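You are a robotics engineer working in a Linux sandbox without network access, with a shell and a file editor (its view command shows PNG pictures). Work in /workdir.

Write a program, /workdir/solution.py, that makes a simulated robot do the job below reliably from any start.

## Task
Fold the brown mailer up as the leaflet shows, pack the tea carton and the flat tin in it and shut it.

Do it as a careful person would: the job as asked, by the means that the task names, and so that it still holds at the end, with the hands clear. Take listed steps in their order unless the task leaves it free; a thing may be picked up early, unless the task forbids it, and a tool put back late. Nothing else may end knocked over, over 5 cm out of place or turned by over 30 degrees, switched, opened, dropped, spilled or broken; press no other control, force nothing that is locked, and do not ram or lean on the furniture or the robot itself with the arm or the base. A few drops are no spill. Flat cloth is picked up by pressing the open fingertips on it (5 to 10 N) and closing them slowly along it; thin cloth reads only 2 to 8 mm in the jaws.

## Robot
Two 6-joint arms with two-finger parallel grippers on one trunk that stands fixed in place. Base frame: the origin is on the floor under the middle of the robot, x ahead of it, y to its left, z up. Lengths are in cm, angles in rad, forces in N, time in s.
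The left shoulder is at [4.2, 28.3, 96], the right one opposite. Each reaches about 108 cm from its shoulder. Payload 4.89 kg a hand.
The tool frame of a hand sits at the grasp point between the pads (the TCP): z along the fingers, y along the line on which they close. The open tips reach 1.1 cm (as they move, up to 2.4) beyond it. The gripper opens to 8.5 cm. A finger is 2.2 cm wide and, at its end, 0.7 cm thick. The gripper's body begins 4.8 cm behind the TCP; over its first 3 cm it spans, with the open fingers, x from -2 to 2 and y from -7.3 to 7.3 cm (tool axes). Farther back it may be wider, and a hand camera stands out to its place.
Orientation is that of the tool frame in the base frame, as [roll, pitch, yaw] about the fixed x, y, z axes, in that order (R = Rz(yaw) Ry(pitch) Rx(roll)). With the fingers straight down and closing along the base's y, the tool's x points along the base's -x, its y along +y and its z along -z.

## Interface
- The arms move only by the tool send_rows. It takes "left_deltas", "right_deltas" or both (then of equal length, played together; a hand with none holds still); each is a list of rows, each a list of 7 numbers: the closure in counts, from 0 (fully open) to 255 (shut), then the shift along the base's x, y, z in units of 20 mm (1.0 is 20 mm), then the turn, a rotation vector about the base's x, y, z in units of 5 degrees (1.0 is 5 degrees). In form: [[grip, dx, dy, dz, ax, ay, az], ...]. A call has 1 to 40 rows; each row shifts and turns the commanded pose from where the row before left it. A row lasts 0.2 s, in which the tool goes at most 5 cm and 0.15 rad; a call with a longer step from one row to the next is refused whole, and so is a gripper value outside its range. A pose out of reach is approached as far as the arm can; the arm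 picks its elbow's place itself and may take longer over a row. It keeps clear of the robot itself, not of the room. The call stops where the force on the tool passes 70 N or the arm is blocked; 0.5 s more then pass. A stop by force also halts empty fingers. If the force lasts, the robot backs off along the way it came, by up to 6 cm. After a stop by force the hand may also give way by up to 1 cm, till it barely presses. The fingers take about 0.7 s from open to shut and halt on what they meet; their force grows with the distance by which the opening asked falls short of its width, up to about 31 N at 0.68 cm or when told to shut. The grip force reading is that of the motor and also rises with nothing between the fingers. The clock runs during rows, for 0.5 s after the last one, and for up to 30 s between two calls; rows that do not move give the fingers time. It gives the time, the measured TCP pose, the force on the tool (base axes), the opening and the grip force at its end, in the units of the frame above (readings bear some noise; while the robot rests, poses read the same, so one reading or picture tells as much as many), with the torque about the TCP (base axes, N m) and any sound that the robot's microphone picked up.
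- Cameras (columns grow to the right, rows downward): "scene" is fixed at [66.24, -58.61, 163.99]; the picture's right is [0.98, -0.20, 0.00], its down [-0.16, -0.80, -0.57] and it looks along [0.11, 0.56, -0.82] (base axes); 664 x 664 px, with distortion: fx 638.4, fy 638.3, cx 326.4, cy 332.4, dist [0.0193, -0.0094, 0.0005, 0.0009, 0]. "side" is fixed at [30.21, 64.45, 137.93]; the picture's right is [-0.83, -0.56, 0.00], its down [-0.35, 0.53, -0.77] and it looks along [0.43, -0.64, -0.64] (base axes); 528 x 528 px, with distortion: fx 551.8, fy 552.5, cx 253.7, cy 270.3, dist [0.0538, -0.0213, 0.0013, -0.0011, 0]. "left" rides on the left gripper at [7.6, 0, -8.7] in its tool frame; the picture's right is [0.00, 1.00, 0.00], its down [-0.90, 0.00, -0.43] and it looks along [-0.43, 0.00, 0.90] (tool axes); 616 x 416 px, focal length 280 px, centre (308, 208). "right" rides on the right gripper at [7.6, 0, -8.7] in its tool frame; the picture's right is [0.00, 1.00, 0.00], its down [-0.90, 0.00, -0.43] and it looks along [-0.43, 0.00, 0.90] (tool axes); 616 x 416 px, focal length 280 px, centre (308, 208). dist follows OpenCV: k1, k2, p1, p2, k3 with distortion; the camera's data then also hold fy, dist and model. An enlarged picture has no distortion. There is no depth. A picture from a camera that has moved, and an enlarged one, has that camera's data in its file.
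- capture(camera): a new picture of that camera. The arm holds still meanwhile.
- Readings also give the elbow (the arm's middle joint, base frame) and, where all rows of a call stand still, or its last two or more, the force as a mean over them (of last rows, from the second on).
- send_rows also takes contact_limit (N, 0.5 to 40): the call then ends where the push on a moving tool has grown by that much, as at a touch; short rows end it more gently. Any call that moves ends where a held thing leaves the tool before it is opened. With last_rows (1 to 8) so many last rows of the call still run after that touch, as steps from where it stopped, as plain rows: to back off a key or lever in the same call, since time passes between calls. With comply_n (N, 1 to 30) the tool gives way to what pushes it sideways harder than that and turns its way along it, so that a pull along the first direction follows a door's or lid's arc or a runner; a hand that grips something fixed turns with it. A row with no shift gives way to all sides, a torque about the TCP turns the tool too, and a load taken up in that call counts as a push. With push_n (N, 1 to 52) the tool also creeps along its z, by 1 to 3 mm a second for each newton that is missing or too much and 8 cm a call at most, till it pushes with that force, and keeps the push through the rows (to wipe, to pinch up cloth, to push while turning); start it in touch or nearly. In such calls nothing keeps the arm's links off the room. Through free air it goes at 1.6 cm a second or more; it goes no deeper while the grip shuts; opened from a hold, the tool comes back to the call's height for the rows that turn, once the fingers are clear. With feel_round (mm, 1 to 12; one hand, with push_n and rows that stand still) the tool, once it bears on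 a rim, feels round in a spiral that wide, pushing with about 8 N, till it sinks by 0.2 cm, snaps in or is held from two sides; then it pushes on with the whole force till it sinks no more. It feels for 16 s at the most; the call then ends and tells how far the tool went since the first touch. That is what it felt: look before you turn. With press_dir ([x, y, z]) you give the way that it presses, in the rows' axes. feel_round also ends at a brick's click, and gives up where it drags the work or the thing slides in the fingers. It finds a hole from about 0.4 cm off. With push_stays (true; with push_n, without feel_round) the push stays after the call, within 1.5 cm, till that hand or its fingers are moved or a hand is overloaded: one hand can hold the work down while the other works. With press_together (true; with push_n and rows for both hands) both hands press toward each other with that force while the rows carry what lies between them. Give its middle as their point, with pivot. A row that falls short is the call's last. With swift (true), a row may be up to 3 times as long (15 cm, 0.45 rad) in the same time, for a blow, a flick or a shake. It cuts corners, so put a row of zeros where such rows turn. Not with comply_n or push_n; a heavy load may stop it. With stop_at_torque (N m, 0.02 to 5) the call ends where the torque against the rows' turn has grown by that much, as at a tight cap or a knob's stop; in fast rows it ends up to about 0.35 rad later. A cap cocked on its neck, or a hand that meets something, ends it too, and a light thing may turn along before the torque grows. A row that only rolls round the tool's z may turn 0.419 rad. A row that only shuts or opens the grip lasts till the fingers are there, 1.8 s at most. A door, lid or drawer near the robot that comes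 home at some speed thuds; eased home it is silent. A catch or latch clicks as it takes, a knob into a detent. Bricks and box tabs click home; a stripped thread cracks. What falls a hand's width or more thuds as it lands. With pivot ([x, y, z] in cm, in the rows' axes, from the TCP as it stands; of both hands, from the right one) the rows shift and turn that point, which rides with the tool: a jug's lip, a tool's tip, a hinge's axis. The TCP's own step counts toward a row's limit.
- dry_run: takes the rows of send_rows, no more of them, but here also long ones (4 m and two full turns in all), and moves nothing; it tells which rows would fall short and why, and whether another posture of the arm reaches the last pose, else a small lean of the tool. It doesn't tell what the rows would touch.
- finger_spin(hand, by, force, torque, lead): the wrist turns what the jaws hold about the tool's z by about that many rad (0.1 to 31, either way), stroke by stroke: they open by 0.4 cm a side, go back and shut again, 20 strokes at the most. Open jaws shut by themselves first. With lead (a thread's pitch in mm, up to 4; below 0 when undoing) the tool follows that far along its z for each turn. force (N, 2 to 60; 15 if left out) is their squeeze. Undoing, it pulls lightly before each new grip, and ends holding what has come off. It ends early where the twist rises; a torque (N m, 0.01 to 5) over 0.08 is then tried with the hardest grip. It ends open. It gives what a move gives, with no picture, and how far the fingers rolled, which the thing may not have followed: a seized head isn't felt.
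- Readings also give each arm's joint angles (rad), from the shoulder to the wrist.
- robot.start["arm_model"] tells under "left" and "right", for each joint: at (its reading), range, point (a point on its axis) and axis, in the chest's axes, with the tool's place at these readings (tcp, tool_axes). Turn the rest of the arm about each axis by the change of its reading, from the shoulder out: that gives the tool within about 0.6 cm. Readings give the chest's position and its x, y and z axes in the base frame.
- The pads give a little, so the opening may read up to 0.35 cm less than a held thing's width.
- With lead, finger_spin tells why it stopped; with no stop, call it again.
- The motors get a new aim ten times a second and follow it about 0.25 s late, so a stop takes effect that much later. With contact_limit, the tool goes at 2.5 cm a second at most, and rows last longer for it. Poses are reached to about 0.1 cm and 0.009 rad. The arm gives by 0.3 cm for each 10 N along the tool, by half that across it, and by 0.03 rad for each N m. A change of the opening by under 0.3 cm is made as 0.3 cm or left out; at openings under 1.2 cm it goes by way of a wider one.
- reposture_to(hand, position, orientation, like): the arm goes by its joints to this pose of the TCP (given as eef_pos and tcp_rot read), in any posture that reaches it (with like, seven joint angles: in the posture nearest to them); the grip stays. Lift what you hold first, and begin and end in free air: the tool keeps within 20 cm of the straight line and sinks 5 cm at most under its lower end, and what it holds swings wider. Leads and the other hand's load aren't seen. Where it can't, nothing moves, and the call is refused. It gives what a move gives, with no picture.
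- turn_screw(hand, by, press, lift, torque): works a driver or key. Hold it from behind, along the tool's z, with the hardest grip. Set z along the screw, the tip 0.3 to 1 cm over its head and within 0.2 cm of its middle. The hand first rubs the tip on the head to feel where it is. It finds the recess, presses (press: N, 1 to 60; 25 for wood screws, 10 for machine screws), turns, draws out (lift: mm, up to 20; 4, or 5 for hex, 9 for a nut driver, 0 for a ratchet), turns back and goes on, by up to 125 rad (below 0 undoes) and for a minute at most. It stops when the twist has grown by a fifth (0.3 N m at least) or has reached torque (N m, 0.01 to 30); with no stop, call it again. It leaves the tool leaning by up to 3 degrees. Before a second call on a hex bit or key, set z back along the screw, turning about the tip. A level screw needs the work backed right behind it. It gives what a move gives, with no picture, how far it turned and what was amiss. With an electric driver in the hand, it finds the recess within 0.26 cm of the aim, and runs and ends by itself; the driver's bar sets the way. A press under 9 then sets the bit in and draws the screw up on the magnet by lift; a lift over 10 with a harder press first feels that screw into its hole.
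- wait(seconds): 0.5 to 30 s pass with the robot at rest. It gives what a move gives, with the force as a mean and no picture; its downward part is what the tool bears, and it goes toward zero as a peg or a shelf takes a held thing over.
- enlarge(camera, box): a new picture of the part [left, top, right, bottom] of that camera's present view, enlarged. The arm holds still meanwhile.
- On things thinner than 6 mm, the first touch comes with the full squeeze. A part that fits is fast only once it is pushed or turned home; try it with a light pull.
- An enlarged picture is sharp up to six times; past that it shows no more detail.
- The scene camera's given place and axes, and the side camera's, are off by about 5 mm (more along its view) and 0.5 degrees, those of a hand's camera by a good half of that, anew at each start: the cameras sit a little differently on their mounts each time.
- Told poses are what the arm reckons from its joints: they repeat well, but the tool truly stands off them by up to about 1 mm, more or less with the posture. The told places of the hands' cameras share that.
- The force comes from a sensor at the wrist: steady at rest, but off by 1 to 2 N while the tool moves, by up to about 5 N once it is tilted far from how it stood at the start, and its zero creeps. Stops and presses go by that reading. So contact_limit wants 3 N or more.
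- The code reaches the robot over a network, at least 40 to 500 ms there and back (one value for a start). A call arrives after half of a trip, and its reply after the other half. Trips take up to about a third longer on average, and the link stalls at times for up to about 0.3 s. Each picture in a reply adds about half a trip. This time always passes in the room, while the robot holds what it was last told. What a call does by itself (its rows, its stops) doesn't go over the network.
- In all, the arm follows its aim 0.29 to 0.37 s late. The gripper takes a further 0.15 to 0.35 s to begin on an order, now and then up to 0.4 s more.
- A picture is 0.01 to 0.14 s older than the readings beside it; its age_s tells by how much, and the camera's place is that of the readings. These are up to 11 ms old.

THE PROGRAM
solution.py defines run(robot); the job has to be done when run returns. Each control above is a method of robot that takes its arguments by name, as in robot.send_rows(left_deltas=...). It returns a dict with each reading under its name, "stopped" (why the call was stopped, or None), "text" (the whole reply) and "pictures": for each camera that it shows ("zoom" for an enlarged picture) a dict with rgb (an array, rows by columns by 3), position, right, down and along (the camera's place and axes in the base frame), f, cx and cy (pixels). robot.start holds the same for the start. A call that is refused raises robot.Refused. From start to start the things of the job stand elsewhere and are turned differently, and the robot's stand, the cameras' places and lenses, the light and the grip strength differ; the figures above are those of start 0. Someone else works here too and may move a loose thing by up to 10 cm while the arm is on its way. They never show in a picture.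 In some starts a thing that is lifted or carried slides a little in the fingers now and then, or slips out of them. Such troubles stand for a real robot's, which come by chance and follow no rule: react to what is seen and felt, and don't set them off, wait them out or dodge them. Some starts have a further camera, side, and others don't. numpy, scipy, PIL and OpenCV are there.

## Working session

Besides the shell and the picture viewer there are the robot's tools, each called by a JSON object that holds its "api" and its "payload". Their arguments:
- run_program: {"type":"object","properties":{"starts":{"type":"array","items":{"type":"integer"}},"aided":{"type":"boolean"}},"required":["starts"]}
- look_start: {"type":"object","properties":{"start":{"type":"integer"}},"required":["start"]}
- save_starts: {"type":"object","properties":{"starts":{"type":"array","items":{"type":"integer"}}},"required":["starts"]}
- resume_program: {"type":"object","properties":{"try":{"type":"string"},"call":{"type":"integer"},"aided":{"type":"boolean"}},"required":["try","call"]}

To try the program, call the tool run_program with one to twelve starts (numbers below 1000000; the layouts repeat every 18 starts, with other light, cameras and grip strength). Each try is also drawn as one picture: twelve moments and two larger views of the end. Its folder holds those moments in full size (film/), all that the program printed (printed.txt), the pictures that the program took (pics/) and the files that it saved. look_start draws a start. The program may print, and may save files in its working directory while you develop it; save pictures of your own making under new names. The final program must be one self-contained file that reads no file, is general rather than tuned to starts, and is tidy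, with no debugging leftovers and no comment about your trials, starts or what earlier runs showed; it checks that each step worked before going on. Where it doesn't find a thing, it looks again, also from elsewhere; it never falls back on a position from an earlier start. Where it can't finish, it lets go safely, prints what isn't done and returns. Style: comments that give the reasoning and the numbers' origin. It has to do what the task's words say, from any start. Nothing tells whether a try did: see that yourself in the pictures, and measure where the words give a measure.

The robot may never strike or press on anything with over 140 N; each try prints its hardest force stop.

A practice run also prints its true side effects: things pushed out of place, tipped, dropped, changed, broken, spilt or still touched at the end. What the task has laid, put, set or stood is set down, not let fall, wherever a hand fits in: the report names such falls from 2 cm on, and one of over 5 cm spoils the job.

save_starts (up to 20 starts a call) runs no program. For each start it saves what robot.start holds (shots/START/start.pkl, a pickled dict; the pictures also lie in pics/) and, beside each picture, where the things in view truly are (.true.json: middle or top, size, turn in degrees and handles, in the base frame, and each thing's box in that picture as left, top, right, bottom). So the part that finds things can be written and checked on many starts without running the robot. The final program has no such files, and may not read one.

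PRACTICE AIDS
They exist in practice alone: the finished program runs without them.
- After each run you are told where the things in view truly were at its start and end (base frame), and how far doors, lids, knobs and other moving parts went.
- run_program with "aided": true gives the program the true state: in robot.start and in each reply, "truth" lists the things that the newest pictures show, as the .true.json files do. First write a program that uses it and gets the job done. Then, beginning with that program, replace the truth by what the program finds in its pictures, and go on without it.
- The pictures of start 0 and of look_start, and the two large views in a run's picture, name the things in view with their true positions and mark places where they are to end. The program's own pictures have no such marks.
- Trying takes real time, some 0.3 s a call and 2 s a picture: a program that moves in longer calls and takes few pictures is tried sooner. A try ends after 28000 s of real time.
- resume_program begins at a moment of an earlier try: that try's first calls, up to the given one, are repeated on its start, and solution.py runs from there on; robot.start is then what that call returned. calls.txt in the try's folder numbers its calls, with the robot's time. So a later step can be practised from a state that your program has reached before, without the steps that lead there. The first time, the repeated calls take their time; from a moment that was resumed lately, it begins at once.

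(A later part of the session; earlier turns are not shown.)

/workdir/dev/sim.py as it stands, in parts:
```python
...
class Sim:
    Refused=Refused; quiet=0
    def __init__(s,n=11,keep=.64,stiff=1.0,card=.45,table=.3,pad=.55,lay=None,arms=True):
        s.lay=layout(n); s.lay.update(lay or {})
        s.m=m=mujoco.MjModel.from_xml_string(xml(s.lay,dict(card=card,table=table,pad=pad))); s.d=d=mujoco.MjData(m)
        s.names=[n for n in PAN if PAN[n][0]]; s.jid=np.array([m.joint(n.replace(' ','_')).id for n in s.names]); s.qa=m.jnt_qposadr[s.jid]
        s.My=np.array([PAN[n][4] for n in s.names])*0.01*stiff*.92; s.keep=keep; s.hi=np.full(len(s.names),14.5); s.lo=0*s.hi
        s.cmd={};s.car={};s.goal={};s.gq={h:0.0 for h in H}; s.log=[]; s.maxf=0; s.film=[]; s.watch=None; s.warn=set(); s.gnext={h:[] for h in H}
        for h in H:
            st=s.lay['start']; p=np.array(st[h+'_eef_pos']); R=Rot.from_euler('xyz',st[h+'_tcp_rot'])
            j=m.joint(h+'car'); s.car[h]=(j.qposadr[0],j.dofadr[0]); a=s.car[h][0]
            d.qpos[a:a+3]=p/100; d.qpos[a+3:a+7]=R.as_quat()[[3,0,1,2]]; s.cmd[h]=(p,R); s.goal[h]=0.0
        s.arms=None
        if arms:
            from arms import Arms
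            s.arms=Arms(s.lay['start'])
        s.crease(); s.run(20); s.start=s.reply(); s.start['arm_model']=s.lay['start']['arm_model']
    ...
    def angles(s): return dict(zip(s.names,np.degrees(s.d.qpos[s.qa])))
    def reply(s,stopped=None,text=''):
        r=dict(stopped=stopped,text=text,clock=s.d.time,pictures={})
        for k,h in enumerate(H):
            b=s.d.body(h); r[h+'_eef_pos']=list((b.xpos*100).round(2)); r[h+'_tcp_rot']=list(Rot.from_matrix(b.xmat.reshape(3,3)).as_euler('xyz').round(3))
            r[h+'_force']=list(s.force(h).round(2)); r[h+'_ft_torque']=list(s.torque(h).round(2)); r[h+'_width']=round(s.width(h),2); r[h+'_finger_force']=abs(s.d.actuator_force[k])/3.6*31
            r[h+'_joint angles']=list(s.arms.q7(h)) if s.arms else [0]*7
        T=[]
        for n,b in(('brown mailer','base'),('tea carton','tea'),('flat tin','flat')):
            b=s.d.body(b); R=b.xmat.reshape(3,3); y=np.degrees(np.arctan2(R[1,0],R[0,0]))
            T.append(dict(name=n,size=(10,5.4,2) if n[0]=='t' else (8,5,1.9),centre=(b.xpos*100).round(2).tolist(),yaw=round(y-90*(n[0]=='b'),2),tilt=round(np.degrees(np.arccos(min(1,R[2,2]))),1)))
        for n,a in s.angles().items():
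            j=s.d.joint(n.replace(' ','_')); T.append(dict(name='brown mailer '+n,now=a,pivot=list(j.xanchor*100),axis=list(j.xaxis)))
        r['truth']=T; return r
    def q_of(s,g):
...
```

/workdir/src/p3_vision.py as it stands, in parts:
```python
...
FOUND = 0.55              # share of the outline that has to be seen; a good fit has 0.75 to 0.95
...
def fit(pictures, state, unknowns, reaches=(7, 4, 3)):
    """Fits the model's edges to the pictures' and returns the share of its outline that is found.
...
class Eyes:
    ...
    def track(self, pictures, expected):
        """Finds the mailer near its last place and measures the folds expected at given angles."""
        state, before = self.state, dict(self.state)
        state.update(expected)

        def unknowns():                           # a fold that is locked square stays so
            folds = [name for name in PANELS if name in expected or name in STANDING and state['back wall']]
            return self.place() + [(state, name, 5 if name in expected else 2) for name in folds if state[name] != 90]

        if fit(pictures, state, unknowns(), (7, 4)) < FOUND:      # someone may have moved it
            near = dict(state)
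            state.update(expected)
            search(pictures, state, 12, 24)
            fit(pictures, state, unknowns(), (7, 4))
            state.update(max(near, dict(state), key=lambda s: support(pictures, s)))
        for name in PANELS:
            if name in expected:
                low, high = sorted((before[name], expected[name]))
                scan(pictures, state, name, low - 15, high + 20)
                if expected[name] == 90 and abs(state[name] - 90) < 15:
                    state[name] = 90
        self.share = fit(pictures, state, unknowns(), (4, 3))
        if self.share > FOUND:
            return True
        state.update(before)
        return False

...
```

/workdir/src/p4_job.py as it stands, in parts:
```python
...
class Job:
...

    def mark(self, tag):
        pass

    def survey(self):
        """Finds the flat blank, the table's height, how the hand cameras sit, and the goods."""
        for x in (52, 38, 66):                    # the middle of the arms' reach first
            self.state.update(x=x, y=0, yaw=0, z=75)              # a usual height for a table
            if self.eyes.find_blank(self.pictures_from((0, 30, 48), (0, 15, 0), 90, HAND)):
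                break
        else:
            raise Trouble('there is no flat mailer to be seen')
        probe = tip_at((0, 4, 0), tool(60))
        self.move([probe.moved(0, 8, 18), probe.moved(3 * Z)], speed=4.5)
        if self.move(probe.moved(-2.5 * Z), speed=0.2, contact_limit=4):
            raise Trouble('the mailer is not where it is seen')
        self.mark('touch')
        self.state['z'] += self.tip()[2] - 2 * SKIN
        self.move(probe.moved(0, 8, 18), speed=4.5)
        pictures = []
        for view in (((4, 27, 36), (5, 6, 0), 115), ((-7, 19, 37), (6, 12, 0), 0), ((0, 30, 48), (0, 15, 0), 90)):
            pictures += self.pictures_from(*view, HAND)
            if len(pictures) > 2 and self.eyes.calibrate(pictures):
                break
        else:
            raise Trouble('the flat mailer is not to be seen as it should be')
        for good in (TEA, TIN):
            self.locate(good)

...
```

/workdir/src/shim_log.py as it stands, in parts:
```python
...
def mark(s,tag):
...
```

```bash
cd /workdir; ls runs; for f in runs/020*/log.txt; do echo $f; grep -E " top|LOOK| set" $f | sed -n 1,14p | cut -c1-170; done | head -100
```

```text
002_start0
003_start0
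004_start0
005_start6
006_start6
007_start11
008_start11
009_start11
010_start11
011_start11
011_start3
012_start11
012_start3
013_start1
013_start11
013_start15
013_start4
013_start6
013_start8
014_start1
014_start10
014_start14
014_start4
014_start6
014_start8
015_start0
015_start11
015_start12
015_start2
016_start0
016_start12
017_start12
018_start12
019_start12
020_start0
020_start20
020_start27
020_start31
020_start32
020_start8
021_start11
021_start15
021_start4
021_start8
runs/020_start0/log.txt
22 LOOK: tip(-8.5 8.8 27.8) w0.00 F(-0.2 0.6 -1.6) H0 box(0.0 0.0 0.0 0.0) 
46 top: tip(-4.8 3.0 11.7) w5.08 F(-5.9 0.6 2.3) H20 box(1.3 0.0 0.0 38.0) BW=38 FW=7
49 set: tip(-10.3 3.0 5.2) w4.95 F(0.1 0.0 -0.5) H19 box(0.4 0.0 0.0 15.0) BW=15
98 LOOK: tip(-0.2 16.1 27.6) w0.00 F(0.0 0.4 -2.0) H29 box(0.0 0.0 0.0 0.0) BW=43 FW=63
111 top 160: tip(-1.8 2.8 3.0) w0.00 F(-4.3 1.9 20.3) H27 box(0.2 0.0 -0.5 0.0) BW=43 FW=149 LFE=-28 RFE=-28
125 set: tip(-8.8 2.8 14.4) w0.00 F(0.0 -0.3 -0.3) H28 box(0.2 0.0 -0.2 0.0) BW=43 FW=92 LFE=-26 RFE=-26
130 LOOK: tip(-8.7 8.7 27.8) w0.00 F(0.1 0.1 -1.8) H29 box(0.0 0.0 0.0 0.0) BW=43 FW=92 LFE=-26 RFE=-26
158 top 162: tip(1.9 -0.0 2.6) w0.00 F(1.8 -0.1 22.6) H26 box(0.0 0.0 0.0 0.0) BW=150 LFE=-26 LBE=-33 RBE=-33
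173 set: tip(12.9 20.0 19.2) w0.00 F(-0.3 0.0 0.6) H27 box(0.0 0.0 0.2 0.0) BW=93 FW=78 LFE=-26 LBE=-28 RBE=-28
178 LOOK: tip(-0.2 16.1 27.7) w0.00 F(-1.1 0.8 0.4) H27 box(0.0 0.0 0.0 0.0) BW=93 FW=78 LFE=-26 LBE=-28 RBE=-28
197 set: tip(3.5 19.9 13.5) w0.00 F(-1.3 0.5 -0.5) H27 box(0.0 0.0 -0.4 0.0) BW=88 LFE=-26 LBE=-28 RBE=86
214 set: tip(-3.6 20.0 13.6) w0.00 F(-0.3 0.7 0.0) H25 box(1.1 -0.3 3.0 0.0) BW=88 FW=80 LFE=-26 LBE=-28 RFE=-44
219 LOOK: tip(-10.0 8.5 27.9) w0.00 F(-0.6 1.1 -0.4) H25 box(0.0 0.0 0.0 0.0) BW=88 FW=80 LFE=-26 LBE=-28 RBE=86
253 set: tip(8.4 17.7 13.5) w0.00 F(0.4 0.9 -2.8) H27 box(-0.9 -0.4 3.0 0.0) BW=84 FW=80 LBE=99 RFE=-40 RBE=86
runs/020_start20/log.txt
23 LOOK: tip(-8.4 8.9 27.8) w0.00 F(0.6 0.7 0.0) H1 box(0.0 0.0 0.0 0.0) 
46 top: tip(-4.8 3.0 11.9) w5.12 F(-5.1 -0.9 1.5) H25 box(1.3 0.0 -0.2 39.0) BW=38 FW=7 LOW=2 ROW=2
48 set: tip(-10.2 3.0 5.4) w5.00 F(0.1 0.1 -0.9) H24 box(0.2 0.1 0.0 15.0) BW=15 LOW=2 ROW=2
96 LOOK: tip(-0.2 16.2 27.7) w0.00 F(0.2 -0.6 0.1) H30 box(0.0 0.0 0.0 0.0) BW=44 FW=63
109 top 158: tip(-1.8 2.9 3.1) w0.00 F(-3.5 2.7 20.5) H28 box(0.1 -0.1 0.0 0.0) BW=44 FW=149 LFE=-27 RFE=-27
123 set: tip(-8.7 2.9 14.4) w0.00 F(-0.2 0.1 -0.4) H29 box(0.1 -0.1 0.0 0.0) BW=44 LFE=-25 RFE=-25
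128 LOOK: tip(-8.5 9.0 27.8) w0.00 F(0.7 1.1 -1.3) H30 box(0.0 0.0 0.0 0.0) BW=44 LFE=-25 RFE=-25
154 top 156: tip(2.1 -0.0 3.0) w0.00 F(1.9 -0.1 21.3) H31 box(0.0 0.0 0.0 0.0) BW=145 LFE=-25 LBE=-17 RBE=-17
169 set: tip(12.8 20.1 19.3) w0.00 F(0.5 0.2 1.0) H32 box(0.0 0.0 0.0 0.0) LFE=-25 LBE=-14 RBE=-14
175 LOOK: tip(-0.1 16.1 27.8) w0.00 F(0.6 2.5 0.4) H33 box(0.0 0.0 0.0 0.0) LFE=-25 LBE=-14 RBE=-14
193 set: tip(3.6 19.9 13.6) w0.00 F(2.0 1.6 -0.9) H32 box(0.1 0.0 0.0 0.0) BW=84 LFE=-25 LBE=-14 RBE=85
210 set: tip(-3.5 20.1 13.7) w0.00 F(0.9 1.9 -0.2) H32 box(0.1 0.0 0.0 0.0) BW=84 FW=87 LFE=-25 LBE=-14 RFE=86
215 LOOK: tip(-8.5 8.8 28.0) w0.00 F(1.3 1.9 0.1) H32 box(0.0 0.0 0.0 0.0) BW=84 FW=87 LFE=-25 LBE=-14 RFE=86
246 set: tip(8.5 17.8 13.5) w0.00 F(1.5 -1.4 2.1) H28 box(0.0 0.0 0.0 0.0) FW=87 LBE=86 RFE=86 RBE=85
runs/020_start27/log.txt
24 LOOK: tip(-8.5 8.8 27.7) w0.00 F(0.5 1.1 0.4) H0 box(0.0 0.0 0.0 0.0) 
48 top: tip(-4.8 3.0 11.8) w5.09 F(-7.2 0.7 3.9) H25 box(1.2 0.0 -0.3 38.0) BW=38 FW=8 LOW=2 ROW=2
51 set: tip(-10.2 3.0 5.3) w4.97 F(0.5 -0.0 0.3) H25 box(0.2 0.0 -0.0 15.0) BW=15 LOW=2 ROW=2
103 LOOK: tip(-0.0 15.9 27.6) w0.00 F(0.7 0.6 0.4) H35 box(0.0 0.0 0.0 0.0) BW=46 FW=64
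118 top 158: tip(-1.8 2.8 3.0) w0.00 F(-5.2 3.0 22.0) H34 box(0.0 0.0 -0.2 0.0) BW=46 FW=150 LFE=-30 RFE=-30
131 set: tip(-8.7 2.8 14.4) w0.00 F(0.2 -0.5 -0.4) H35 box(0.0 0.0 -0.2 0.0) BW=46 FW=93 LFE=-30 RFE=-30
137 LOOK: tip(-8.3 8.7 27.8) w0.00 F(0.1 0.5 -0.8) H35 box(0.0 0.0 0.0 0.0) BW=46 FW=93 LFE=-30 RFE=-30
167 top 160: tip(2.2 0.0 2.5) w0.00 F(2.6 2.3 23.9) H34 box(0.0 0.0 -0.2 0.0) BW=149 FW=93 LBE=-27 RFE=-30 RBE=-27
182 set: tip(13.0 20.1 19.2) w0.00 F(0.4 -0.5 -0.6) H35 box(0.0 0.0 0.0 0.0) BW=92 FW=81 LBE=-26 RFE=-30 RBE=-26
188 LOOK: tip(0.0 16.2 27.7) w0.00 F(0.2 0.8 -0.7) H35 box(0.0 0.0 0.0 0.0) BW=92 FW=81 LBE=-26 RFE=-30 RBE=-26
208 set: tip(3.6 19.9 13.4) w0.00 F(0.9 1.5 -0.7) H34 box(0.0 0.0 -0.2 0.0) BW=86 LBE=86 RFE=-30 RBE=-26
runs/020_start31/log.txt
18 LOOK: tip(-8.4 8.7 27.8) w0.00 F(-0.0 0.9 0.6) H0 box(0.0 0.0 0.0 0.0) 
39 top: tip(-4.8 2.9 11.7) w5.13 F(-7.0 1.7 3.9) H27 box(1.3 0.0 -0.0 38.0) BW=37 FW=8 LOW=2 ROW=2
42 set: tip(-10.2 2.9 5.2) w5.04 F(0.2 -0.1 -0.3) H27 box(0.3 0.0 0.1 15.0) BW=14 LOW=2 ROW=2
87 LOOK: tip(-0.2 16.0 27.6) w0.00 F(0.4 0.5 -0.4) H33 box(0.0 0.0 0.0 0.0) BW=45 FW=62
100 top 162: tip(-1.9 2.7 2.8) w0.00 F(-3.3 2.3 22.8) H32 box(0.1 0.0 -0.2 0.0) BW=45 FW=150 LFE=-32 RFE=-32
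113 set: tip(-9.0 2.7 14.3) w0.00 F(-0.4 -0.2 -0.6) H32 box(0.1 0.0 -0.2 0.0) BW=45 FW=93 LFE=-31 RFE=-31
118 LOOK: tip(-8.6 8.6 27.7) w0.00 F(-0.1 0.0 0.3) H32 box(0.0 0.0 0.0 0.0) BW=45 FW=93 LFE=-31 RFE=-31
142 top 156: tip(2.2 0.1 2.9) w0.00 F(4.6 -1.2 23.6) H31 box(0.0 0.0 -0.2 0.0) BW=145 FW=93 LFE=-31 LBE=-17 RBE=-17
156 set: tip(12.9 20.2 19.1) w0.00 F(0.2 -0.4 0.2) H31 box(0.0 0.0 0.0 0.0) FW=92 LFE=-31 LBE=-15 RBE=-15
160 LOOK: tip(-0.1 16.2 27.7) w0.00 F(0.1 0.6 0.0) H32 box(0.0 0.0 0.0 0.0) FW=92 LFE=-31 LBE=-15 RBE=-15
178 set: tip(3.4 20.0 13.5) w0.00 F(1.5 0.8 -0.2) H31 box(0.0 0.0 0.0 0.0) BW=84 FW=92 LFE=-31 LBE=-15 RBE=85
196 set: tip(-3.5 20.1 13.7) w0.00 F(0.9 0.9 -1.1) H30 box(0.0 0.0 0.0 0.0) BW=84 FW=87 LFE=-31 LBE=-15 RFE=86
200 LOOK: tip(-8.4 8.8 27.9) w0.00 F(0.4 1.4 -0.5) H30 box(0.0 0.0 0.0 0.0) BW=84 FW=87 LFE=-31 LBE=-15 RFE=86
229 set: tip(8.5 17.5 13.4) w0.00 F(-0.1 0.7 -1.0) H30 box(0.0 0.0 0.0 0.0) FW=87 LBE=86 RFE=86 RBE=85
runs/020_start32/log.txt
23 LOOK: tip(-8.4 8.9 27.8) w0.00 F(-0.7 1.0 1.0) H0 box(0.0 0.0 0.0 0.0) 
48 top: tip(-4.7 3.0 11.8) w5.12 F(-7.1 0.3 3.7) H20 box(1.4 0.0 0.1 38.0) BW=38 FW=8
50 set: tip(-10.1 3.0 5.3) w5.00 F(-0.1 0.0 0.6) H20 box(0.4 0.1 -0.1 15.0) BW=15 LOW=2 ROW=2
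101 LOOK: tip(-0.1 16.1 27.7) w0.00 F(0.4 1.0 1.1) H31 box(0.0 0.0 0.0 0.0) BW=45 FW=63
113 top 156: tip(-1.9 2.7 3.3) w0.00 F(-4.4 2.6 20.8) H30 box(0.2 0.0 -0.2 0.0) BW=45 FW=146 LFE=-19 RFE=-19
126 set: tip(-8.7 2.8 14.5) w0.00 F(-0.2 -0.1 -0.4) H30 box(0.2 0.0 -0.2 0.0) BW=45 LFE=-16 RFE=-16
132 LOOK: tip(-8.6 8.7 27.8) w0.00 F(-0.8 0.1 0.5) H31 box(0.0 0.0 0.0 0.0) BW=45 LFE=-16 RFE=-16
160 top 160: tip(2.0 0.1 2.7) w0.00 F(2.8 1.1 22.3) H29 box(0.0 0.0 0.0 0.0) BW=149 LFE=-16 LBE=-27 RBE=-27
174 set: tip(12.8 20.1 19.2) w0.00 F(-0.2 -0.3 0.3) H30 box(0.0 0.0 0.2 0.0) BW=92 FW=80 LFE=-16 LBE=-26 RBE=-26
180 LOOK: tip(-0.2 16.2 27.7) w0.00 F(-0.4 0.5 0.1) H29 box(0.0 0.0 0.0 0.0) BW=92 FW=80 LFE=-16 LBE=-26 RBE=-26
199 set: tip(3.4 19.9 13.5) w0.00 F(-0.1 0.8 -0.1) H29 box(0.0 0.0 0.0 0.0) BW=88 FW=80 LFE=-16 LBE=-26 RBE=86
216 set: tip(-3.6 20.1 13.6) w0.00 F(0.0 0.3 -0.1) H29 box(0.0 0.0 0.0 0.0) BW=88 FW=84 LFE=-16 LBE=-26 RFE=86
222 LOOK: tip(-8.5 8.8 27.9) w0.00 F(0.2 -0.4 0.3) H29 box(0.0 0.0 0.0 0.0) BW=88 FW=84 LFE=-16 LBE=-26 RBE=86
254 set: tip(8.5 17.6 13.5) w0.00 F(2.3 1.7 2.1) H29 box(0.0 0.0 0.0 0.0) BW=92 FW=84 LBE=86 RFE=86 RBE=86
runs/020_start8/log.txt
19 LOOK: tip(-8.4 8.7 27.8) w0.00 F(-0.1 -0.1 0.6) H1 box(0.0 0.0 0.0 0.0) 
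41 top: tip(-4.8 2.9 11.8) w5.08 F(-5.1 -0.2 2.2) H22 box(1.4 0.0 0.2 38.0) BW=38 FW=7
44 set: tip(-10.2 2.9 5.3) w4.99 F(0.2 0.2 -0.2) H22 box(0.3 0.0 -0.1 15.0) BW=15 ROW=2
91 LOOK: tip(-0.1 16.1 27.6) w0.00 F(-1.1 -0.5 1.3) H31 box(0.0 0.0 0.0 0.0) BW=45 FW=64
103 top 157: tip(-1.8 2.7 3.1) w0.00 F(-3.2 1.7 20.1) H31 box(0.1 0.0 0.2 0.0) BW=45 FW=149 LFE=-26 RFE=-26
116 set: tip(-8.7 2.8 14.4) w0.00 F(-0.1 0.1 -0.2) H31 box(0.1 0.0 0.2 0.0) BW=45 LFE=-22 RFE=-22
121 LOOK: tip(-8.4 8.7 27.7) w0.00 F(-0.3 0.2 0.7) H31 box(0.0 0.0 0.0 0.0) BW=45 LFE=-22 RFE=-22
148 top 161: tip(2.2 -0.1 2.6) w0.00 F(1.4 0.6 23.2) H32 box(0.0 0.0 0.2 0.0) BW=148 LBE=-25 RFE=-22 RBE=-25
163 set: tip(13.0 20.0 19.1) w0.00 F(0.0 -0.8 0.9) H33 box(0.0 0.0 0.0 0.0) BW=92 FW=80 LBE=-25 RFE=-22 RBE=-25
168 LOOK: tip(-0.0 16.0 27.6) w0.00 F(-1.4 -1.5 2.1) H33 box(0.0 0.0 0.0 0.0) BW=92 FW=80 LBE=-25 RFE=-22 RBE=-25
187 set: tip(3.6 19.8 13.5) w0.00 F(-1.9 -1.2 2.0) H32 box(0.0 0.0 0.2 0.0) BW=87 LBE=87 RFE=-22 RBE=-25
204 set: tip(-3.4 20.0 13.5) w0.00 F(-1.5 -0.8 2.1) H27 box(3.8 -1.1 -10.0 0.0) BW=86 LFE=-4 RFE=-16 RBE=-25
208 LOOK: tip(-13.6 7.4 27.8) w0.00 F(0.3 0.4 1.8) H27 box(0.0 0.0 0.0 0.0) BW=86 LBE=87 RFE=-16 RBE=-25
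240 set: tip(8.5 17.8 13.5) w0.00 F(-0.6 -1.7 1.6) H31 box(0.0 0.0 0.0 0.0) LFE=-4 LBE=87 RBE=86
```

```bash
cd /workdir/dev; sed -i 's/keep=.64/keep=.69/' sim.py; time python go2.py "$(cat full.txt)" n=11 cols=8 px=220 2>&1 | cut -c1-200 | tail -n +9
```

```text
82 r free: tip(-8.1 3.0 9.7) w2.86 F(0.0 0.0 -0.0) H40 box(0.1 -0.1 -0.1 0.0) BW=51 FW=69
85 r LOOK n2 0.00 1s: at(55.9 0.1 74.0 -0.1) bw=51 fw=69 box(0.0 0.0 0.0 0.0) BW=51 FW=69
92 r top 150 145.5: tip(-2.2 2.8 3.3) w0.00 F(-2.2 0.2 14.1) H40 box(0.2 -0.0 0.6 0.0) BW=51 FW=144 LFE=-2 RFE=-2
97 r set: tip(-8.8 2.8 14.4) w0.00 F(0.0 0.0 -0.0) H40 box(0.2 -0.0 0.8 0.0) BW=50 FW=93
101 r LOOK n2 0.00 2s: at(56.1 0.1 74.0 0.7) bw=50 fw=93 box(0.0 0.0 0.0 0.0) BW=50 FW=93
113 l hook: tip(24.1 3.8 14.0) w0.00 F(0.0 0.0 -0.0) H38 box(-0.0 -0.0 0.1 0.0) BW=50
123 l top 150 145.5: tip(2.3 0.0 2.9) w0.00 F(5.0 0.6 15.5) H38 box(-0.2 -0.1 0.7 0.1) BW=144 L=2 LBE=-2 RBE=-2
130 l set: tip(13.0 20.0 19.0) w0.00 F(0.0 0.0 -0.0) H38 box(-0.2 -0.1 0.9 0.0) 
133 l LOOK n2 0.00 2s: at(55.9 -0.0 74.0 1.7) bw=85 fw=89 box(0.0 0.0 0.0 0.0) BW=85
142 l ear: tip(2.8 6.2 1.1) w0.00 F(-1.1 1.2 0.6) H38 box(-0.1 -0.1 0.4 0.0) BW=86 FW=88 LBE=152
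147 l set: tip(3.5 20.9 11.4) w0.00 F(0.0 0.0 -0.0) H38 box(-0.1 -0.1 0.3 0.0) BW=84 FW=88 LBE=96
154 l ear: tip(-2.6 6.3 1.4) w0.00 F(1.1 1.2 0.7) H37 box(0.0 -0.2 0.0 0.0) BW=86 FW=87 LFE=149 LBE=96
159 l set: tip(-3.5 21.0 11.5) w0.00 F(0.0 0.0 -0.0) H38 box(-0.0 -0.2 0.2 0.0) BW=86 FW=86 LFE=94 LBE=96
163 l LOOK n2 0.00 1s: at(55.8 -0.2 74.0 1.9) bw=86 fw=87 lfe=94 lbe=96 box(0.0 0.0 0.0 0.0) BW=86 FW=87 LFE=94 LBE=96
180 r ear: tip(2.8 6.2 1.2) w0.00 F(-1.0 1.2 0.6) H40 box(0.0 -0.0 0.3 0.0) BW=88 FW=88 LFE=94 LBE=96 RBE=150
185 r set: tip(3.5 20.9 11.4) w0.00 F(0.0 0.0 -0.0) H40 box(0.1 -0.0 0.5 0.0) BW=84 FW=87 LFE=94 LBE=96 RBE=95
191 r right: tip(8.6 17.7 13.4) w0.00 F(0.0 0.0 -0.0) H40 box(0.0 -0.0 0.3 0.0) FW=87 LFE=94 LBE=96 RBE=95
199 r ear: tip(-2.6 6.3 1.5) w0.00 F(1.1 1.2 0.6) H40 box(0.0 -0.1 0.4 0.0) BW=88 LFE=94 LBE=96 RFE=152 RBE=95
204 r set: tip(-3.5 21.1 11.6) w0.00 F(0.0 0.0 -0.0) H40 box(0.0 -0.0 0.4 0.0) BW=87 FW=88 LFE=94 LBE=96 RFE=96 RBE=95
210 r right: tip(-8.5 17.8 13.0) w0.00 F(0.0 0.0 -0.0) H40 box(0.1 -0.0 0.5 0.0) BW=86 FW=92 LFE=94 LBE=96 RFE=96 RBE=95
213 r LOOK n2 0.00 2s: at(55.9 -0.2 74.0 2.5) bw=86 fw=92 lfe=94 lbe=96 rfe=96 rbe=95 box(0.0 0.0 0.0 0.0) BW=86 FW=92 LFE=94 LBE=96 RFE=96 RBE=95
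  !! ARMS t=230.4 ('near cam cam', np.float64(1.5))
231 r pry z=0.00 k=0.36: tip(0.0 23.0 0.0) w0.00 F(0.5 9.8 0.2) H40 box(-0.0 -0.1 0.4 0.0) LFE=93 LBE=96 RFE=96 RBE=94
237 r top: tip(0.0 18.6 5.2) w0.00 F(0.2 1.4 -0.9) H40 box(-0.3 -0.1 1.3 0.0) BW=88 LFE=93 LBE=96 RFE=96 RBE=94 RWT=57 RIW=13
239 r set: tip(0.0 23.5 3.8) w0.00 F(0.0 0.0 -0.0) H40 box(-0.3 -0.1 1.7 0.0) BW=87 LFE=93 LBE=96 RFE=96 RBE=94 RWT=27
252 r LOOK n2 0.00 1s: at(55.5 -0.0 74.0 4.2) bw=89 fw=89 lfe=93 lbe=95 rfe=96 rbe=94 rwt=27 box(0.0 0.0 0.0 0.0) LFE=93 LBE=95 RFE=96 RBE=94 RWT=27
256 r under: tip(-0.5 21.7 1.1) w0.00 F(0.0 0.0 -0.0) H41 box(-0.0 0.0 0.0 0.0) LFE=93 LBE=95 RFE=96 RBE=94 RWT=29 RIW=3
268 r 160: tip(-0.5 7.9 1.8) w2.64 F(0.1 2.3 4.1) H41 box(-0.0 0.0 0.1 0.0) LFE=93 LBE=95 RFE=92 RWT=103 RIW=57
274 r shut: tip(-0.5 8.7 1.8) w1.21 F(-1.6 -1.3 -2.9) H9 box(-0.2 0.0 0.5 0.3) FW=88 LFE=93 LBE=95 RWT=83 RIW=94
279 r free: tip(0.0 8.7 9.5) w0.00 F(0.0 0.0 -0.0) H8 box(-0.2 -0.1 0.3 0.0) LFE=93 LBE=95
282 r seat: tip(0.0 8.6 6.6) w0.00 F(0.1 -0.5 31.7) H8 box(-0.2 -0.1 0.4 0.0) LFE=93 LBE=95
290 r LOOK n2 0.00 1s: at(55.4 0.0 74.0 4.4) bw=92 fw=88 lfe=93 lbe=95 rfe=89 rbe=89 box(0.0 0.0 0.0 0.1) BW=92 FW=88 LFE=93 LBE=95
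310 r 160: tip(-0.5 7.9 1.7) w2.59 F(0.1 2.6 1.4) H41 box(-0.0 -0.0 0.2 0.0) BW=92 FW=88 LFE=93 LBE=95
315 r shut: tip(-0.5 8.7 1.9) w0.94 F(0.2 -0.2 -0.3) H8 box(-0.0 -0.1 0.1 0.0) FW=88 LFE=93 LBE=95
320 r free: tip(0.0 8.6 9.5) w0.00 F(-0.0 -0.0 -0.0) H8 box(-0.0 -0.1 0.1 0.0) FW=88 LFE=93 LBE=95
324 r seat: tip(0.0 8.6 6.6) w0.00 F(-0.1 -0.4 31.6) H8 box(-0.0 -0.1 0.1 0.0) FW=88 LFE=93 LBE=95
331 r LOOK n2 0.00 1s: at(55.4 0.1 74.0 4.4) bw=92 fw=87 lfe=93 lbe=95 rfe=90 rbe=90 box(0.0 0.0 0.0 0.1) BW=92 FW=87 LFE=93 LBE=95
349 l pry z=0.09 k=0.36: tip(0.0 23.0 0.0) w0.00 F(0.4 9.5 0.2) H38 box(-0.0 -0.1 -0.4 0.1) FW=87 LFE=93 LBE=95
354 l top: tip(-0.0 18.6 5.3) w0.00 F(-0.4 1.7 -0.3) H38 box(-0.1 -0.1 -0.5 0.1) FW=87 LFE=93 LBE=95 LWT=56 LIW=14
357 l set: tip(0.0 23.5 3.9) w0.00 F(0.0 0.0 -0.0) H38 box(-0.1 -0.1 -0.5 0.1) FW=87 LFE=93 LBE=95 LWT=29 LIW=3
370 l LOOK n2 0.00 1s: at(55.3 -0.1 74.0 3.8) bw=92 fw=87 lfe=93 lbe=95 lwt=25 liw=3 rfe=90 rbe=90 box(0.0 0.0 0.0 0.0) BW=92 FW=87 LFE=93 LBE=95 LWT=25 LIW=3
373 l under: tip(-0.5 21.8 0.9) w0.00 F(-0.0 0.0 0.0) H38 box(-0.0 -0.0 -0.0 0.0) BW=92 FW=87 LFE=93 LBE=95 LWT=26 LIW=3
385 l 160: tip(-0.5 7.9 1.7) w2.63 F(0.0 2.0 3.8) H38 box(-0.0 0.0 -0.0 0.0) FW=87 LBE=93 LWT=102 LIW=58
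391 l shut: tip(-0.5 8.6 1.8) w1.37 F(-0.6 -2.5 -2.4) H7 box(-0.1 0.1 -0.2 0.3) FW=87 LWT=84 LIW=92
396 l free: tip(-0.0 8.7 9.4) w0.00 F(-0.1 -0.1 0.0) H6 box(-0.1 0.0 -0.1 0.0) FW=87 L=-2 LWT=83 LIW=94
400 l seat: tip(-0.0 8.6 6.6) w0.00 F(-0.4 -1.3 36.6) H6 box(-0.1 -0.0 -0.1 0.0) FW=87 L=-2 LWT=84 LIW=93
407 l LOOK n2 0.00 1s: at(55.2 -0.1 74.0 4.0) bw=91 fw=87 lfe=89 lbe=89 rfe=90 rbe=90 box(0.0 0.0 0.0 0.0) FW=87 LWT=83 LIW=94
427 l 160: tip(-0.5 8.0 1.6) w2.60 F(-0.0 3.2 1.7) H38 box(-0.1 -0.0 -0.1 0.0) FW=87 LWT=83 LIW=94
432 l shut: tip(-0.5 8.6 1.8) w1.20 F(-0.1 -2.6 -2.0) H6 box(-0.1 -0.0 -0.0 0.1) FW=87 LWT=83 LIW=94
437 l free: tip(-0.0 8.7 9.4) w0.00 F(-0.1 -0.0 0.0) H6 box(-0.1 -0.1 -0.0 0.0) FW=87 LWT=83 LIW=94
441 l seat: tip(-0.0 8.6 6.6) w0.00 F(-0.4 -1.9 36.6) H6 box(-0.1 -0.1 0.0 0.0) FW=87 L=-2 LWT=84 LIW=94
448 l LOOK n2 0.00 1s: at(55.2 -0.1 74.0 4.0) bw=91 fw=87 lfe=89 lbe=89 rfe=90 rbe=90 box(0.0 0.0 0.0 0.0) FW=87 LWT=83 LIW=94
465 l down [0. 0. 0. 0.]: tip(12.3 31.5 1.3) w7.78 F(0.0 0.0 -0.0) H1 box(0.1 -0.0 -0.2 0.1) LWT=83 LIW=94 ff2 tea(15.3 33.1 1.0 32.0 0.0)in(-3.2 0.0 2.6) fla(5.5 -38.4 1.0 0.0 0.0)
468 l grip: tip(12.4 31.6 0.6) w5.39 F(-0.1 -0.1 0.8) H1 box(0.1 -0.0 -0.2 0.1) LWT=83 LIW=94 ff14 tea(15.3 33.1 1.0 32.0 0.0)in(-3.2 -0.0 2.6) fla(5.5 -38.4 1.0 0.0 0.0)
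474 l high: tip(-3.0 23.0 4.2) w5.40 F(0.0 0.0 -0.4) H1 box(0.1 -0.0 -0.2 0.1) LWT=83 LIW=94 ff14 tea(-3.0 19.8 3.6 4.0 17.2)in(-3.2 -0.0 2.6) fla(5.5 -38.4 1.0 0.0 0.0)
476 l over: tip(-1.5 3.6 11.4) w5.40 F(0.0 0.0 -0.4) H1 box(0.1 -0.0 -0.2 0.1) LWT=83 LIW=94 ff14 tea(-1.5 0.4 10.8 4.9 17.6)in(-3.2 -0.0 2.7) fla(5.5 -38.4 1.0 0.0 0.0)
481 l low: tip(0.1 3.6 3.5) w5.40 F(-1.1 1.0 2.0) H1 box(0.1 -0.0 -0.2 0.1) L=-8 LWT=83 LIW=94 ff14 tea(0.2 0.5 2.9 4.8 17.4)in(-3.2 -0.0 2.6) fla(5.5 -38.4 1.0 0.0 0.0)
484 l out: tip(-2.0 3.6 11.0) w5.62 F(0.0 0.0 -0.0) H1 box(0.1 -0.1 -0.2 0.1) LWT=83 LIW=94 ff2 tea(0.1 1.0 1.3 5.4 0.1) fla(5.5 -38.4 1.0 0.0 0.0)
488 l LOOK n2 0.00 1s: at(55.3 -0.2 74.0 3.8) bw=90 fw=89 lfe=89 lbe=89 rfe=90 rbe=90 box(0.0 0.0 0.0 0.1) LWT=83 LIW=94
499 r down [0. 0. 0. 0.]: tip(5.6 38.4 1.2) w7.37 F(0.0 0.0 -0.0) H0 box(-0.0 -0.0 -0.0 0.0) LWT=83 LIW=94 ff2 tea(-0.0 -1.0 1.3 5.3 0.0) fla(5.6 38.4 1.0 0.0 0.0)in(-0.0 0.0 1.8)
501 r grip: tip(5.6 38.4 0.6) w5.00 F(-0.0 0.0 0.8) H0 box(-0.0 -0.0 -0.0 0.0) LWT=83 LIW=94 ff14 tea(-0.0 -1.0 1.3 5.3 0.0) fla(5.6 38.4 1.0 -0.0 0.0)in(-0.0 0.0 1.8)
506 r high: tip(-3.0 23.0 4.3) w5.00 F(0.0 0.0 -0.6) H0 box(-0.0 -0.0 -0.0 0.0) LWT=83 LIW=94 ff14 tea(-0.0 -1.0 1.3 5.3 0.0) fla(-3.0 23.0 4.6 3.8 4.0)in(-0.0 -0.0 1.8)
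509 r over: tip(-0.6 -0.3 10.0) w5.00 F(0.0 0.0 -0.6) H0 box(-0.0 -0.0 -0.0 0.0) LWT=83 LIW=94 ff14 tea(-0.0 -1.0 1.3 5.3 0.0) fla(-0.6 -0.3 10.3 3.8 0.1)in(-0.0 0.0 1.8)
509 r u=0.40: tip(-0.6 -0.3 10.0) w5.00 F(0.0 0.0 -0.6) H0 box(-0.0 -0.0 -0.0 0.0) LWT=83 LIW=94
   STOP stopped in row 9: contact as was asked
514 r low: tip(0.4 -0.3 2.9) w5.00 F(0.0 0.0 2.0) H0 box(-0.0 -0.0 -0.0 0.0) LWT=83 LIW=94 ff14 tea(-0.0 -1.0 1.3 5.3 0.0)in(0.5 0.7 3.7) fla(0.4 -0.3 3.3 3.8 0.0)in(-0.0 0.0 1.8)
517 r out: tip(-4.6 7.7 18.2) w6.14 F(0.0 0.0 -0.0) H0 box(-0.0 -0.0 -0.0 0.0) LWT=83 LIW=94 ff2 tea(-0.0 -1.0 1.3 5.3 0.0) fla(0.4 -0.3 3.3 3.8 0.0)
521 r LOOK n2 0.00 1s: at(55.3 -0.2 74.0 3.8) bw=90 fw=89 lfe=89 lbe=89 rfe=90 rbe=90 box(0.0 0.0 0.0 0.0) LWT=83 LIW=94
536 r wing: tip(4.9 5.5 11.2) w1.44 F(0.6 3.6 0.6) H3 box(0.1 -0.1 0.7 0.4) BW=92 L=-2 LWT=83 LIW=94 RW=160
540 r set: tip(4.7 17.8 16.1) w5.49 F(0.0 0.0 -0.0) H0 box(0.0 -0.0 0.1 0.0) BW=92 LWT=83 LIW=94 RW=102
543 r LOOK n2 0.00 2s: at(55.3 -0.2 74.0 3.9) bw=92 fw=90 lfe=89 lbe=89 rfe=90 rbe=90 rw=102 box(0.0 0.0 0.0 0.0) BW=92 LWT=83 LIW=94 RW=102
559 l wing: tip(4.9 5.5 11.2) w1.44 F(0.5 3.6 0.5) H3 box(0.1 -0.1 -0.6 0.3) BW=92 L=-2 LW=160 LWT=83 LIW=94 RW=103
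563 l set: tip(4.7 17.8 16.2) w5.49 F(0.0 0.0 -0.0) H1 box(0.0 -0.0 -0.1 0.0) BW=92 LW=102 LWT=83 LIW=94 RW=102
566 l LOOK n2 0.00 2s: at(55.3 -0.2 74.0 3.8) bw=92 fw=90 lfe=89 lbe=89 lw=102 rfe=90 rbe=90 rw=102 box(0.0 0.0 0.0 0.0) BW=92 LW=102 LWT=83 LIW=94 RW=102
571 l pinch: tip(5.4 3.0 20.2) w0.29 F(-0.2 0.2 0.3) H0 box(0.0 -0.0 -0.0 0.0) BW=92 L=-2 LW=102 LWT=83 LIW=94 RW=102
579 l set: tip(0.5 6.0 23.7) w2.86 F(0.0 0.0 -0.0) H1 box(0.0 -0.0 -0.0 0.0) F=38 LW=102 LWT=83 LIW=94 RW=102
582 l LOOK n2 0.00 1s: at(55.3 -0.2 74.0 3.8) bw=91 fw=90 f=38 lfe=89 lbe=89 lw=102 rfe=90 rbe=90 rw=102 box(0.0 0.0 0.0 0.0) F=38 LW=102 LWT=83 LIW=94 RW=102
602 l 162: tip(-1.9 0.0 11.1) w3.70 F(-4.4 0.1 3.4) H3 box(0.3 0.0 0.1 0.0) L=50 F=114 LW=102 LWT=83 LIW=94 RW=102
604 l 181: tip(-2.7 0.0 8.4) w3.90 F(-5.1 0.1 1.8) H4 box(0.3 0.0 0.2 0.0) L=69 F=114 LW=102 LWT=83 LIW=94 RW=102
609 l 96: tip(-4.3 -0.0 6.4) w5.75 F(-0.8 -0.7 11.5) H0 box(0.1 0.0 0.1 0.0) L=92 F=88 LW=102 LWT=83 LIW=94 RW=102
615 l LOOK n2 0.00 1s: at(55.4 -0.1 74.0 3.9) bw=91 fw=89 l=85 f=95 lfe=89 lbe=89 lw=102 rfe=90 rbe=90 rw=102 box(0.0 0.0 0.0 0.0) L=85 F=95 LW=102 LWT=83 LIW=94 RW=102
real 273 s, sim 618 s, max force 42
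real	4m33.956s
user	4m31.025s
sys	0m0.186s
```

```bash
cd /workdir; cat > dev/build.sh <<'EOF'
#!/bin/bash
cd /workdir/src
if [ "$1" = final ]; then
python - <<'PY'
import re
s='\n\n'.join(open(f).read().rstrip('\n')+'\n' for f in ('p1_arms.py','p2_model.py','p3_vision.py','p4_job.py'))
s=s.replace("    def mark(self, tag):\n        pass\n\n","")
s=re.sub(r"(?m)^ *self\.mark\(.*\)\n","",s)
s=s.replace("        self.share = fit(pictures, state, unknowns(), (4, 3))\n        if self.share > FOUND:","        if fit(pictures, state, unknowns(), (4, 3)) > FOUND:")
assert 'self.share' not in s and 'self.mark' not in s
open('/workdir/solution.py','w').write(s)
PY
else
cat p1_arms.py p2_model.py p3_vision.py p4_job.py shim_log.py shim_run.py $2 > /workdir/solution.py
fi
python -c "import ast;ast.parse(open('/workdir/solution.py').read())"
EOF
chmod +x dev/build.sh; dev/build.sh; python - <<'EOF'
s=open('/workdir/dev/sim.py').read()
s=s.replace("        r['truth']=T; return r","""        A=s.angles(); L={h for h in H if A[h+' outer wall']>86 and A[h+' wall top']+A[h+' inner wall']>174 and A[h+' inner wall']<97}
        if L-getattr(s,'locked',L): r['heard']='click, click'
        s.locked=L
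        r['truth']=T; return r""")
open('/workdir/dev/sim.py','w').write(s)
EOF
```

```text
(no output)
```

{"api": "run_program", "payload": {"starts": [11,12], "aided": true}}

```text
start 11: the program crashed; ended at 3 s after 2 calls; force stops 0; side effects: none; picture: runs/022_start11/film.png
truly, at the start (base frame, cm): brown mailer middle [58.9, -9.8, 74.1], turned -83.0 degrees; tea carton middle [68.1, 33.9, 75.0], turned 32.0 degrees; brown mailer inside top [59.3, -9.7, 74.3], turned -83.0 degrees; flat tin middle [63.4, -38.1, 74.9], turned 90.0 degrees; brown mailer left inner wall middle [56.5, 9.3, 74.1], turned to 0.0 degrees (shut 90.0, open 0.0); brown mailer left wall top middle [56.9, 5.9, 74.1], turned to 0.0 degrees (shut 90.0, open 0.0); brown mailer left back ear middle [66.0, 2.4, 74.1], turned to 0.0 degrees (shut 90.0, open 0.0); brown mailer left outer wall middle [57.4, 2.4, 74.1], turned to -0.0 degrees (shut 90.0, open 0.0); brown mailer left lid wing middle [74.8, 2.6, 74.1], turned to 0.0 degrees (shut 90.0, open 0.0); brown mailer right inner wall middle [61.3, -28.8, 74.1], turned to 0.0 degrees (shut 90.0, open 0.0); brown mailer left front ear middle [49.0, 0.3, 74.1], turned to -0.0 degrees (shut 90.0, open 0.0); brown mailer right wall top middle [60.9, -25.4, 74.1], turned to 0.0 degrees (shut 90.0, open 0.0); brown mailer right outer wall middle [60.5, -21.9, 74.1], turned to -0.0 degrees (shut 90.0, open 0.0); brown mailer back wall middle [67.6, -8.7, 74.1], turned to -0.0 degrees (shut 90.0, open 0.0); brown mailer right back ear middle [68.8, -19.8, 74.1], turned to 0.0 degrees (shut 90.0, open 0.0); brown mailer right front ear middle [51.8, -21.9, 74.1], turned to -0.0 degrees (shut 90.0, open 0.0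)
truly, at the end (base frame, cm): brown mailer middle [58.9, -9.8, 74.1], turned -83.0 degrees; tea carton middle [68.1, 33.9, 75.0], turned 32.0 degrees; brown mailer inside top [59.3, -9.7, 74.3], turned -83.0 degrees; flat tin middle [63.4, -38.1, 74.9], turned 90.0 degrees; brown mailer right front ear middle [51.8, -21.9, 74.1], turned to -0.0 degrees (shut 90.0, open 0.0); brown mailer right outer wall middle [60.5, -21.9, 74.1], turned to -0.0 degrees (shut 90.0, open 0.0); brown mailer right wall top middle [60.9, -25.4, 74.1], turned to 0.0 degrees (shut 90.0, open 0.0); brown mailer front wall middle [50.3, -10.8, 74.1], turned to -0.0 degrees (shut 90.0, open 0.0); brown mailer right inner wall middle [61.3, -28.8, 74.1], turned to 0.0 degrees (shut 90.0, open 0.0); brown mailer left inner wall middle [56.5, 9.3, 74.1], turned to 0.0 degrees (shut 90.0, open 0.0); brown mailer left wall top middle [56.9, 5.9, 74.1], turned to 0.0 degrees (shut 90.0, open 0.0); brown mailer right back ear middle [68.8, -19.8, 74.1], turned to 0.0 degrees (shut 90.0, open 0.0)
truly, parts that move: brown mailer left inner wall turns from 90 (shut) to 0 (open) degrees: 0 at the start, 0 to 0 on the way, 0 at the end; brown mailer left wall top turns from 90 (shut) to 0 (open) degrees: 0 at the start, 0 to 0 on the way, 0 at the end; brown mailer left back ear turns from 90 (shut) to 0 (open) degrees: 0 at the start, 0 to 0 on the way, 0 at the end; brown mailer left outer wall turns from 90 (shut) to 0 (open) degrees: -0 at the start, -0 to -0 on the way, -0 at the end; brown mailer left lid wing turns from 90 (shut) to 0 (open) degrees: 0 at the start, 0 to 0 on the way, 0 at the end; brown mailer right inner wall turns from 90 (shut) to 0 (open) degrees: 0 at the start, 0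 to 0 on the way, 0 at the end; brown mailer left front ear turns from 90 (shut) to 0 (open) degrees: -0 at the start, -0 to -0 on the way, -0 at the end; brown mailer right wall top turns from 90 (shut) to 0 (open) degrees: 0 at the start, 0 to 0 on the way, 0 at the end
Traceback (most recent call last):
  File "solution.py", line 1476, in run
    try: _run(robot)
         ~~~~^^^^^^^
  File "solution.py", line 1391, in run
    stage()
    ~~~~~^^
  File "solution.py", line 810, in survey
    if self.eyes.find_blank(self.pictures_from((0, 30, 48), (0, 15, 0), 90, HAND)):
                            ~~~~~~~~~~~~~~~~~~^^^^^^^^^^^^^^^^^^^^^^^^^^^^^^^^^^^
  File "solution.py", line 774, in pictures_from
    return [self.eyes.take(HAND[s]) for s in sides]
            ~~~~~~~~~~~~~~^^^^^^^^^
  File "solution.py", line 1457, in take
    pickle.dump(dict(picture=r['pictures'][hand],hand=hand,pose=tuple(s.arms.measured(hand)),other=tuple(s.arms.measured('left' if hand=='right' else 'right')),truth=dict(Dev.truth),now=list(Dev.now),state=dict(s.state),mounts={k:v.copy() for k,v in s.mounts.items()},goods={g.name:v for g,v in s.goods.items()},where=where,clock=r['clock']),open('look%02d.pkl'%Dev.n,'wb')); Dev.n+=1
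                                                                      ~~~~~~~~~~~~~~~^^^^^^
  File "solution.py", line 123, in measured
    R = Rotation.from_euler('xyz', self.reading[hand + '_tcp_rot']).as_matrix()
                                   ~~~~~~~~~~~~^^^^^^^^^^^^^^^^^^^
KeyError: 'left_tcp_rot'

start 12: the program crashed; ended at 4 s after 2 calls; force stops 0; side effects: none; picture: runs/022_start12/film.png
truly, at the start (base frame, cm): brown mailer middle [34.8, 2.5, 74.1], turned -75.0 degrees; tea carton middle [39.2, 34.6, 75.0], turned -67.0 degrees; brown mailer inside top [35.2, 2.6, 74.3], turned -75.0 degrees; flat tin middle [36.4, -29.6, 74.9], turned -66.0 degrees; brown mailer right back ear middle [45.9, -6.2, 74.1], turned to 0.0 degrees (shut 90.0, open 0.0); brown mailer right inner wall middle [39.7, -16.1, 74.1], turned to 0.0 degrees (shut 90.0, open 0.0); brown mailer right lid wing middle [54.1, -3.1, 74.1], turned to 0.0 degrees (shut 90.0, open 0.0); brown mailer right wall top middle [38.8, -12.7, 74.1], turned to 0.0 degrees (shut 90.0, open 0.0); brown mailer left lid wing middle [48.9, 16.8, 74.1], turned to 0.0 degrees (shut 90.0, open 0.0); brown mailer right outer wall middle [37.9, -9.4, 74.1], turned to -0.0 degrees (shut 90.0, open 0.0); mailer leaflet middle [75.4, 1.7, 87.3], turned -81.0 degrees; brown mailer tuck flap middle [59.4, 9.0, 74.1], turned to -0.0 degrees (shut 90.0, open 0.0); brown mailer lid middle [51.5, 6.9, 74.1], turned to -0.0 degrees (shut 90.0, open 0.0); brown mailer back wall middle [43.2, 4.7, 74.1], turned to -0.0 degrees (shut 90.0, open 0.0); brown mailer right front ear middle [29.4, -10.5, 74.1], turned to -0.0 degrees (shut 90.0, open 0.0); brown mailer left back ear middle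 [40.2, 15.5, 74.1], turned to 0.0 degrees (shut 90.0, open 0.0)
truly, at the end (base frame, cm): brown mailer middle [34.8, 2.5, 74.1], turned -75.0 degrees; tea carton middle [39.2, 34.6, 75.0], turned -67.0 degrees; brown mailer inside top [35.2, 2.6, 74.3], turned -75.0 degrees; flat tin middle [36.4, -29.6, 74.9], turned -66.0 degrees; brown mailer left lid wing middle [48.9, 16.8, 74.1], turned to 0.0 degrees (shut 90.0, open 0.0); brown mailer left back ear middle [40.2, 15.5, 74.1], turned to 0.0 degrees (shut 90.0, open 0.0); brown mailer right inner wall middle [39.7, -16.1, 74.1], turned to 0.0 degrees (shut 90.0, open 0.0); brown mailer tuck flap middle [59.4, 9.0, 74.1], turned to -0.0 degrees (shut 90.0, open 0.0); brown mailer lid middle [51.5, 6.9, 74.1], turned to -0.0 degrees (shut 90.0, open 0.0); brown mailer right wall top middle [38.8, -12.7, 74.1], turned to 0.0 degrees (shut 90.0, open 0.0); brown mailer right back ear middle [45.9, -6.2, 74.1], turned to 0.0 degrees (shut 90.0, open 0.0); mailer leaflet middle [75.4, 1.7, 87.3], turned -81.0 degrees
truly, parts that move: brown mailer right back ear turns from 90 (shut) to 0 (open) degrees: 0 at the start, 0 to 0 on the way, 0 at the end; brown mailer right inner wall turns from 90 (shut) to 0 (open) degrees: 0 at the start, 0 to 0 on the way, 0 at the end; brown mailer right lid wing turns from 90 (shut) to 0 (open) degrees: 0 at the start, 0 to 0 on the way, 0 at the end; brown mailer right wall top turns from 90 (shut) to 0 (open) degrees: 0 at the start, 0 to 0 on the way, 0 at the end; brown mailer left lid wing turns from 90 (shut) to 0 (open) degrees: 0 at the start, 0 to 0 on the way, 0 at the end; brown mailer right outer wall turns from 90 (shut) to 0 (open) degrees: -0 at the start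, -0 to -0 on the way, -0 at the end; brown mailer tuck flap turns from 90 (shut) to 0 (open) degrees: -0 at the start, -0 to -0 on the way, -0 at the end; brown mailer lid turns from 90 (shut) to 0 (open) degrees: -0 at the start, -0 to -0 on the way, -0 at the end
Traceback (most recent call last):
  File "solution.py", line 1476, in run
    try: _run(robot)
         ~~~~^^^^^^^
  File "solution.py", line 1391, in run
    stage()
    ~~~~~^^
  File "solution.py", line 810, in survey
    if self.eyes.find_blank(self.pictures_from((0, 30, 48), (0, 15, 0), 90, HAND)):
                            ~~~~~~~~~~~~~~~~~~^^^^^^^^^^^^^^^^^^^^^^^^^^^^^^^^^^^
  File "solution.py", line 774, in pictures_from
    return [self.eyes.take(HAND[s]) for s in sides]
            ~~~~~~~~~~~~~~^^^^^^^^^
  File "solution.py", line 1457, in take
    pickle.dump(dict(picture=r['pictures'][hand],hand=hand,pose=tuple(s.arms.measured(hand)),other=tuple(s.arms.measured('left' if hand=='right' else 'right')),truth=dict(Dev.truth),now=list(Dev.now),state=dict(s.state),mounts={k:v.copy() for k,v in s.mounts.items()},goods={g.name:v for g,v in s.goods.items()},where=where,clock=r['clock']),open('look%02d.pkl'%Dev.n,'wb')); Dev.n+=1
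                                                                      ~~~~~~~~~~~~~~~^^^^^^
  File "solution.py", line 123, in measured
    R = Rotation.from_euler('xyz', self.reading[hand + '_tcp_rot']).as_matrix()
                                   ~~~~~~~~~~~~^^^^^^^^^^^^^^^^^^^
KeyError: 'left_tcp_rot'
```

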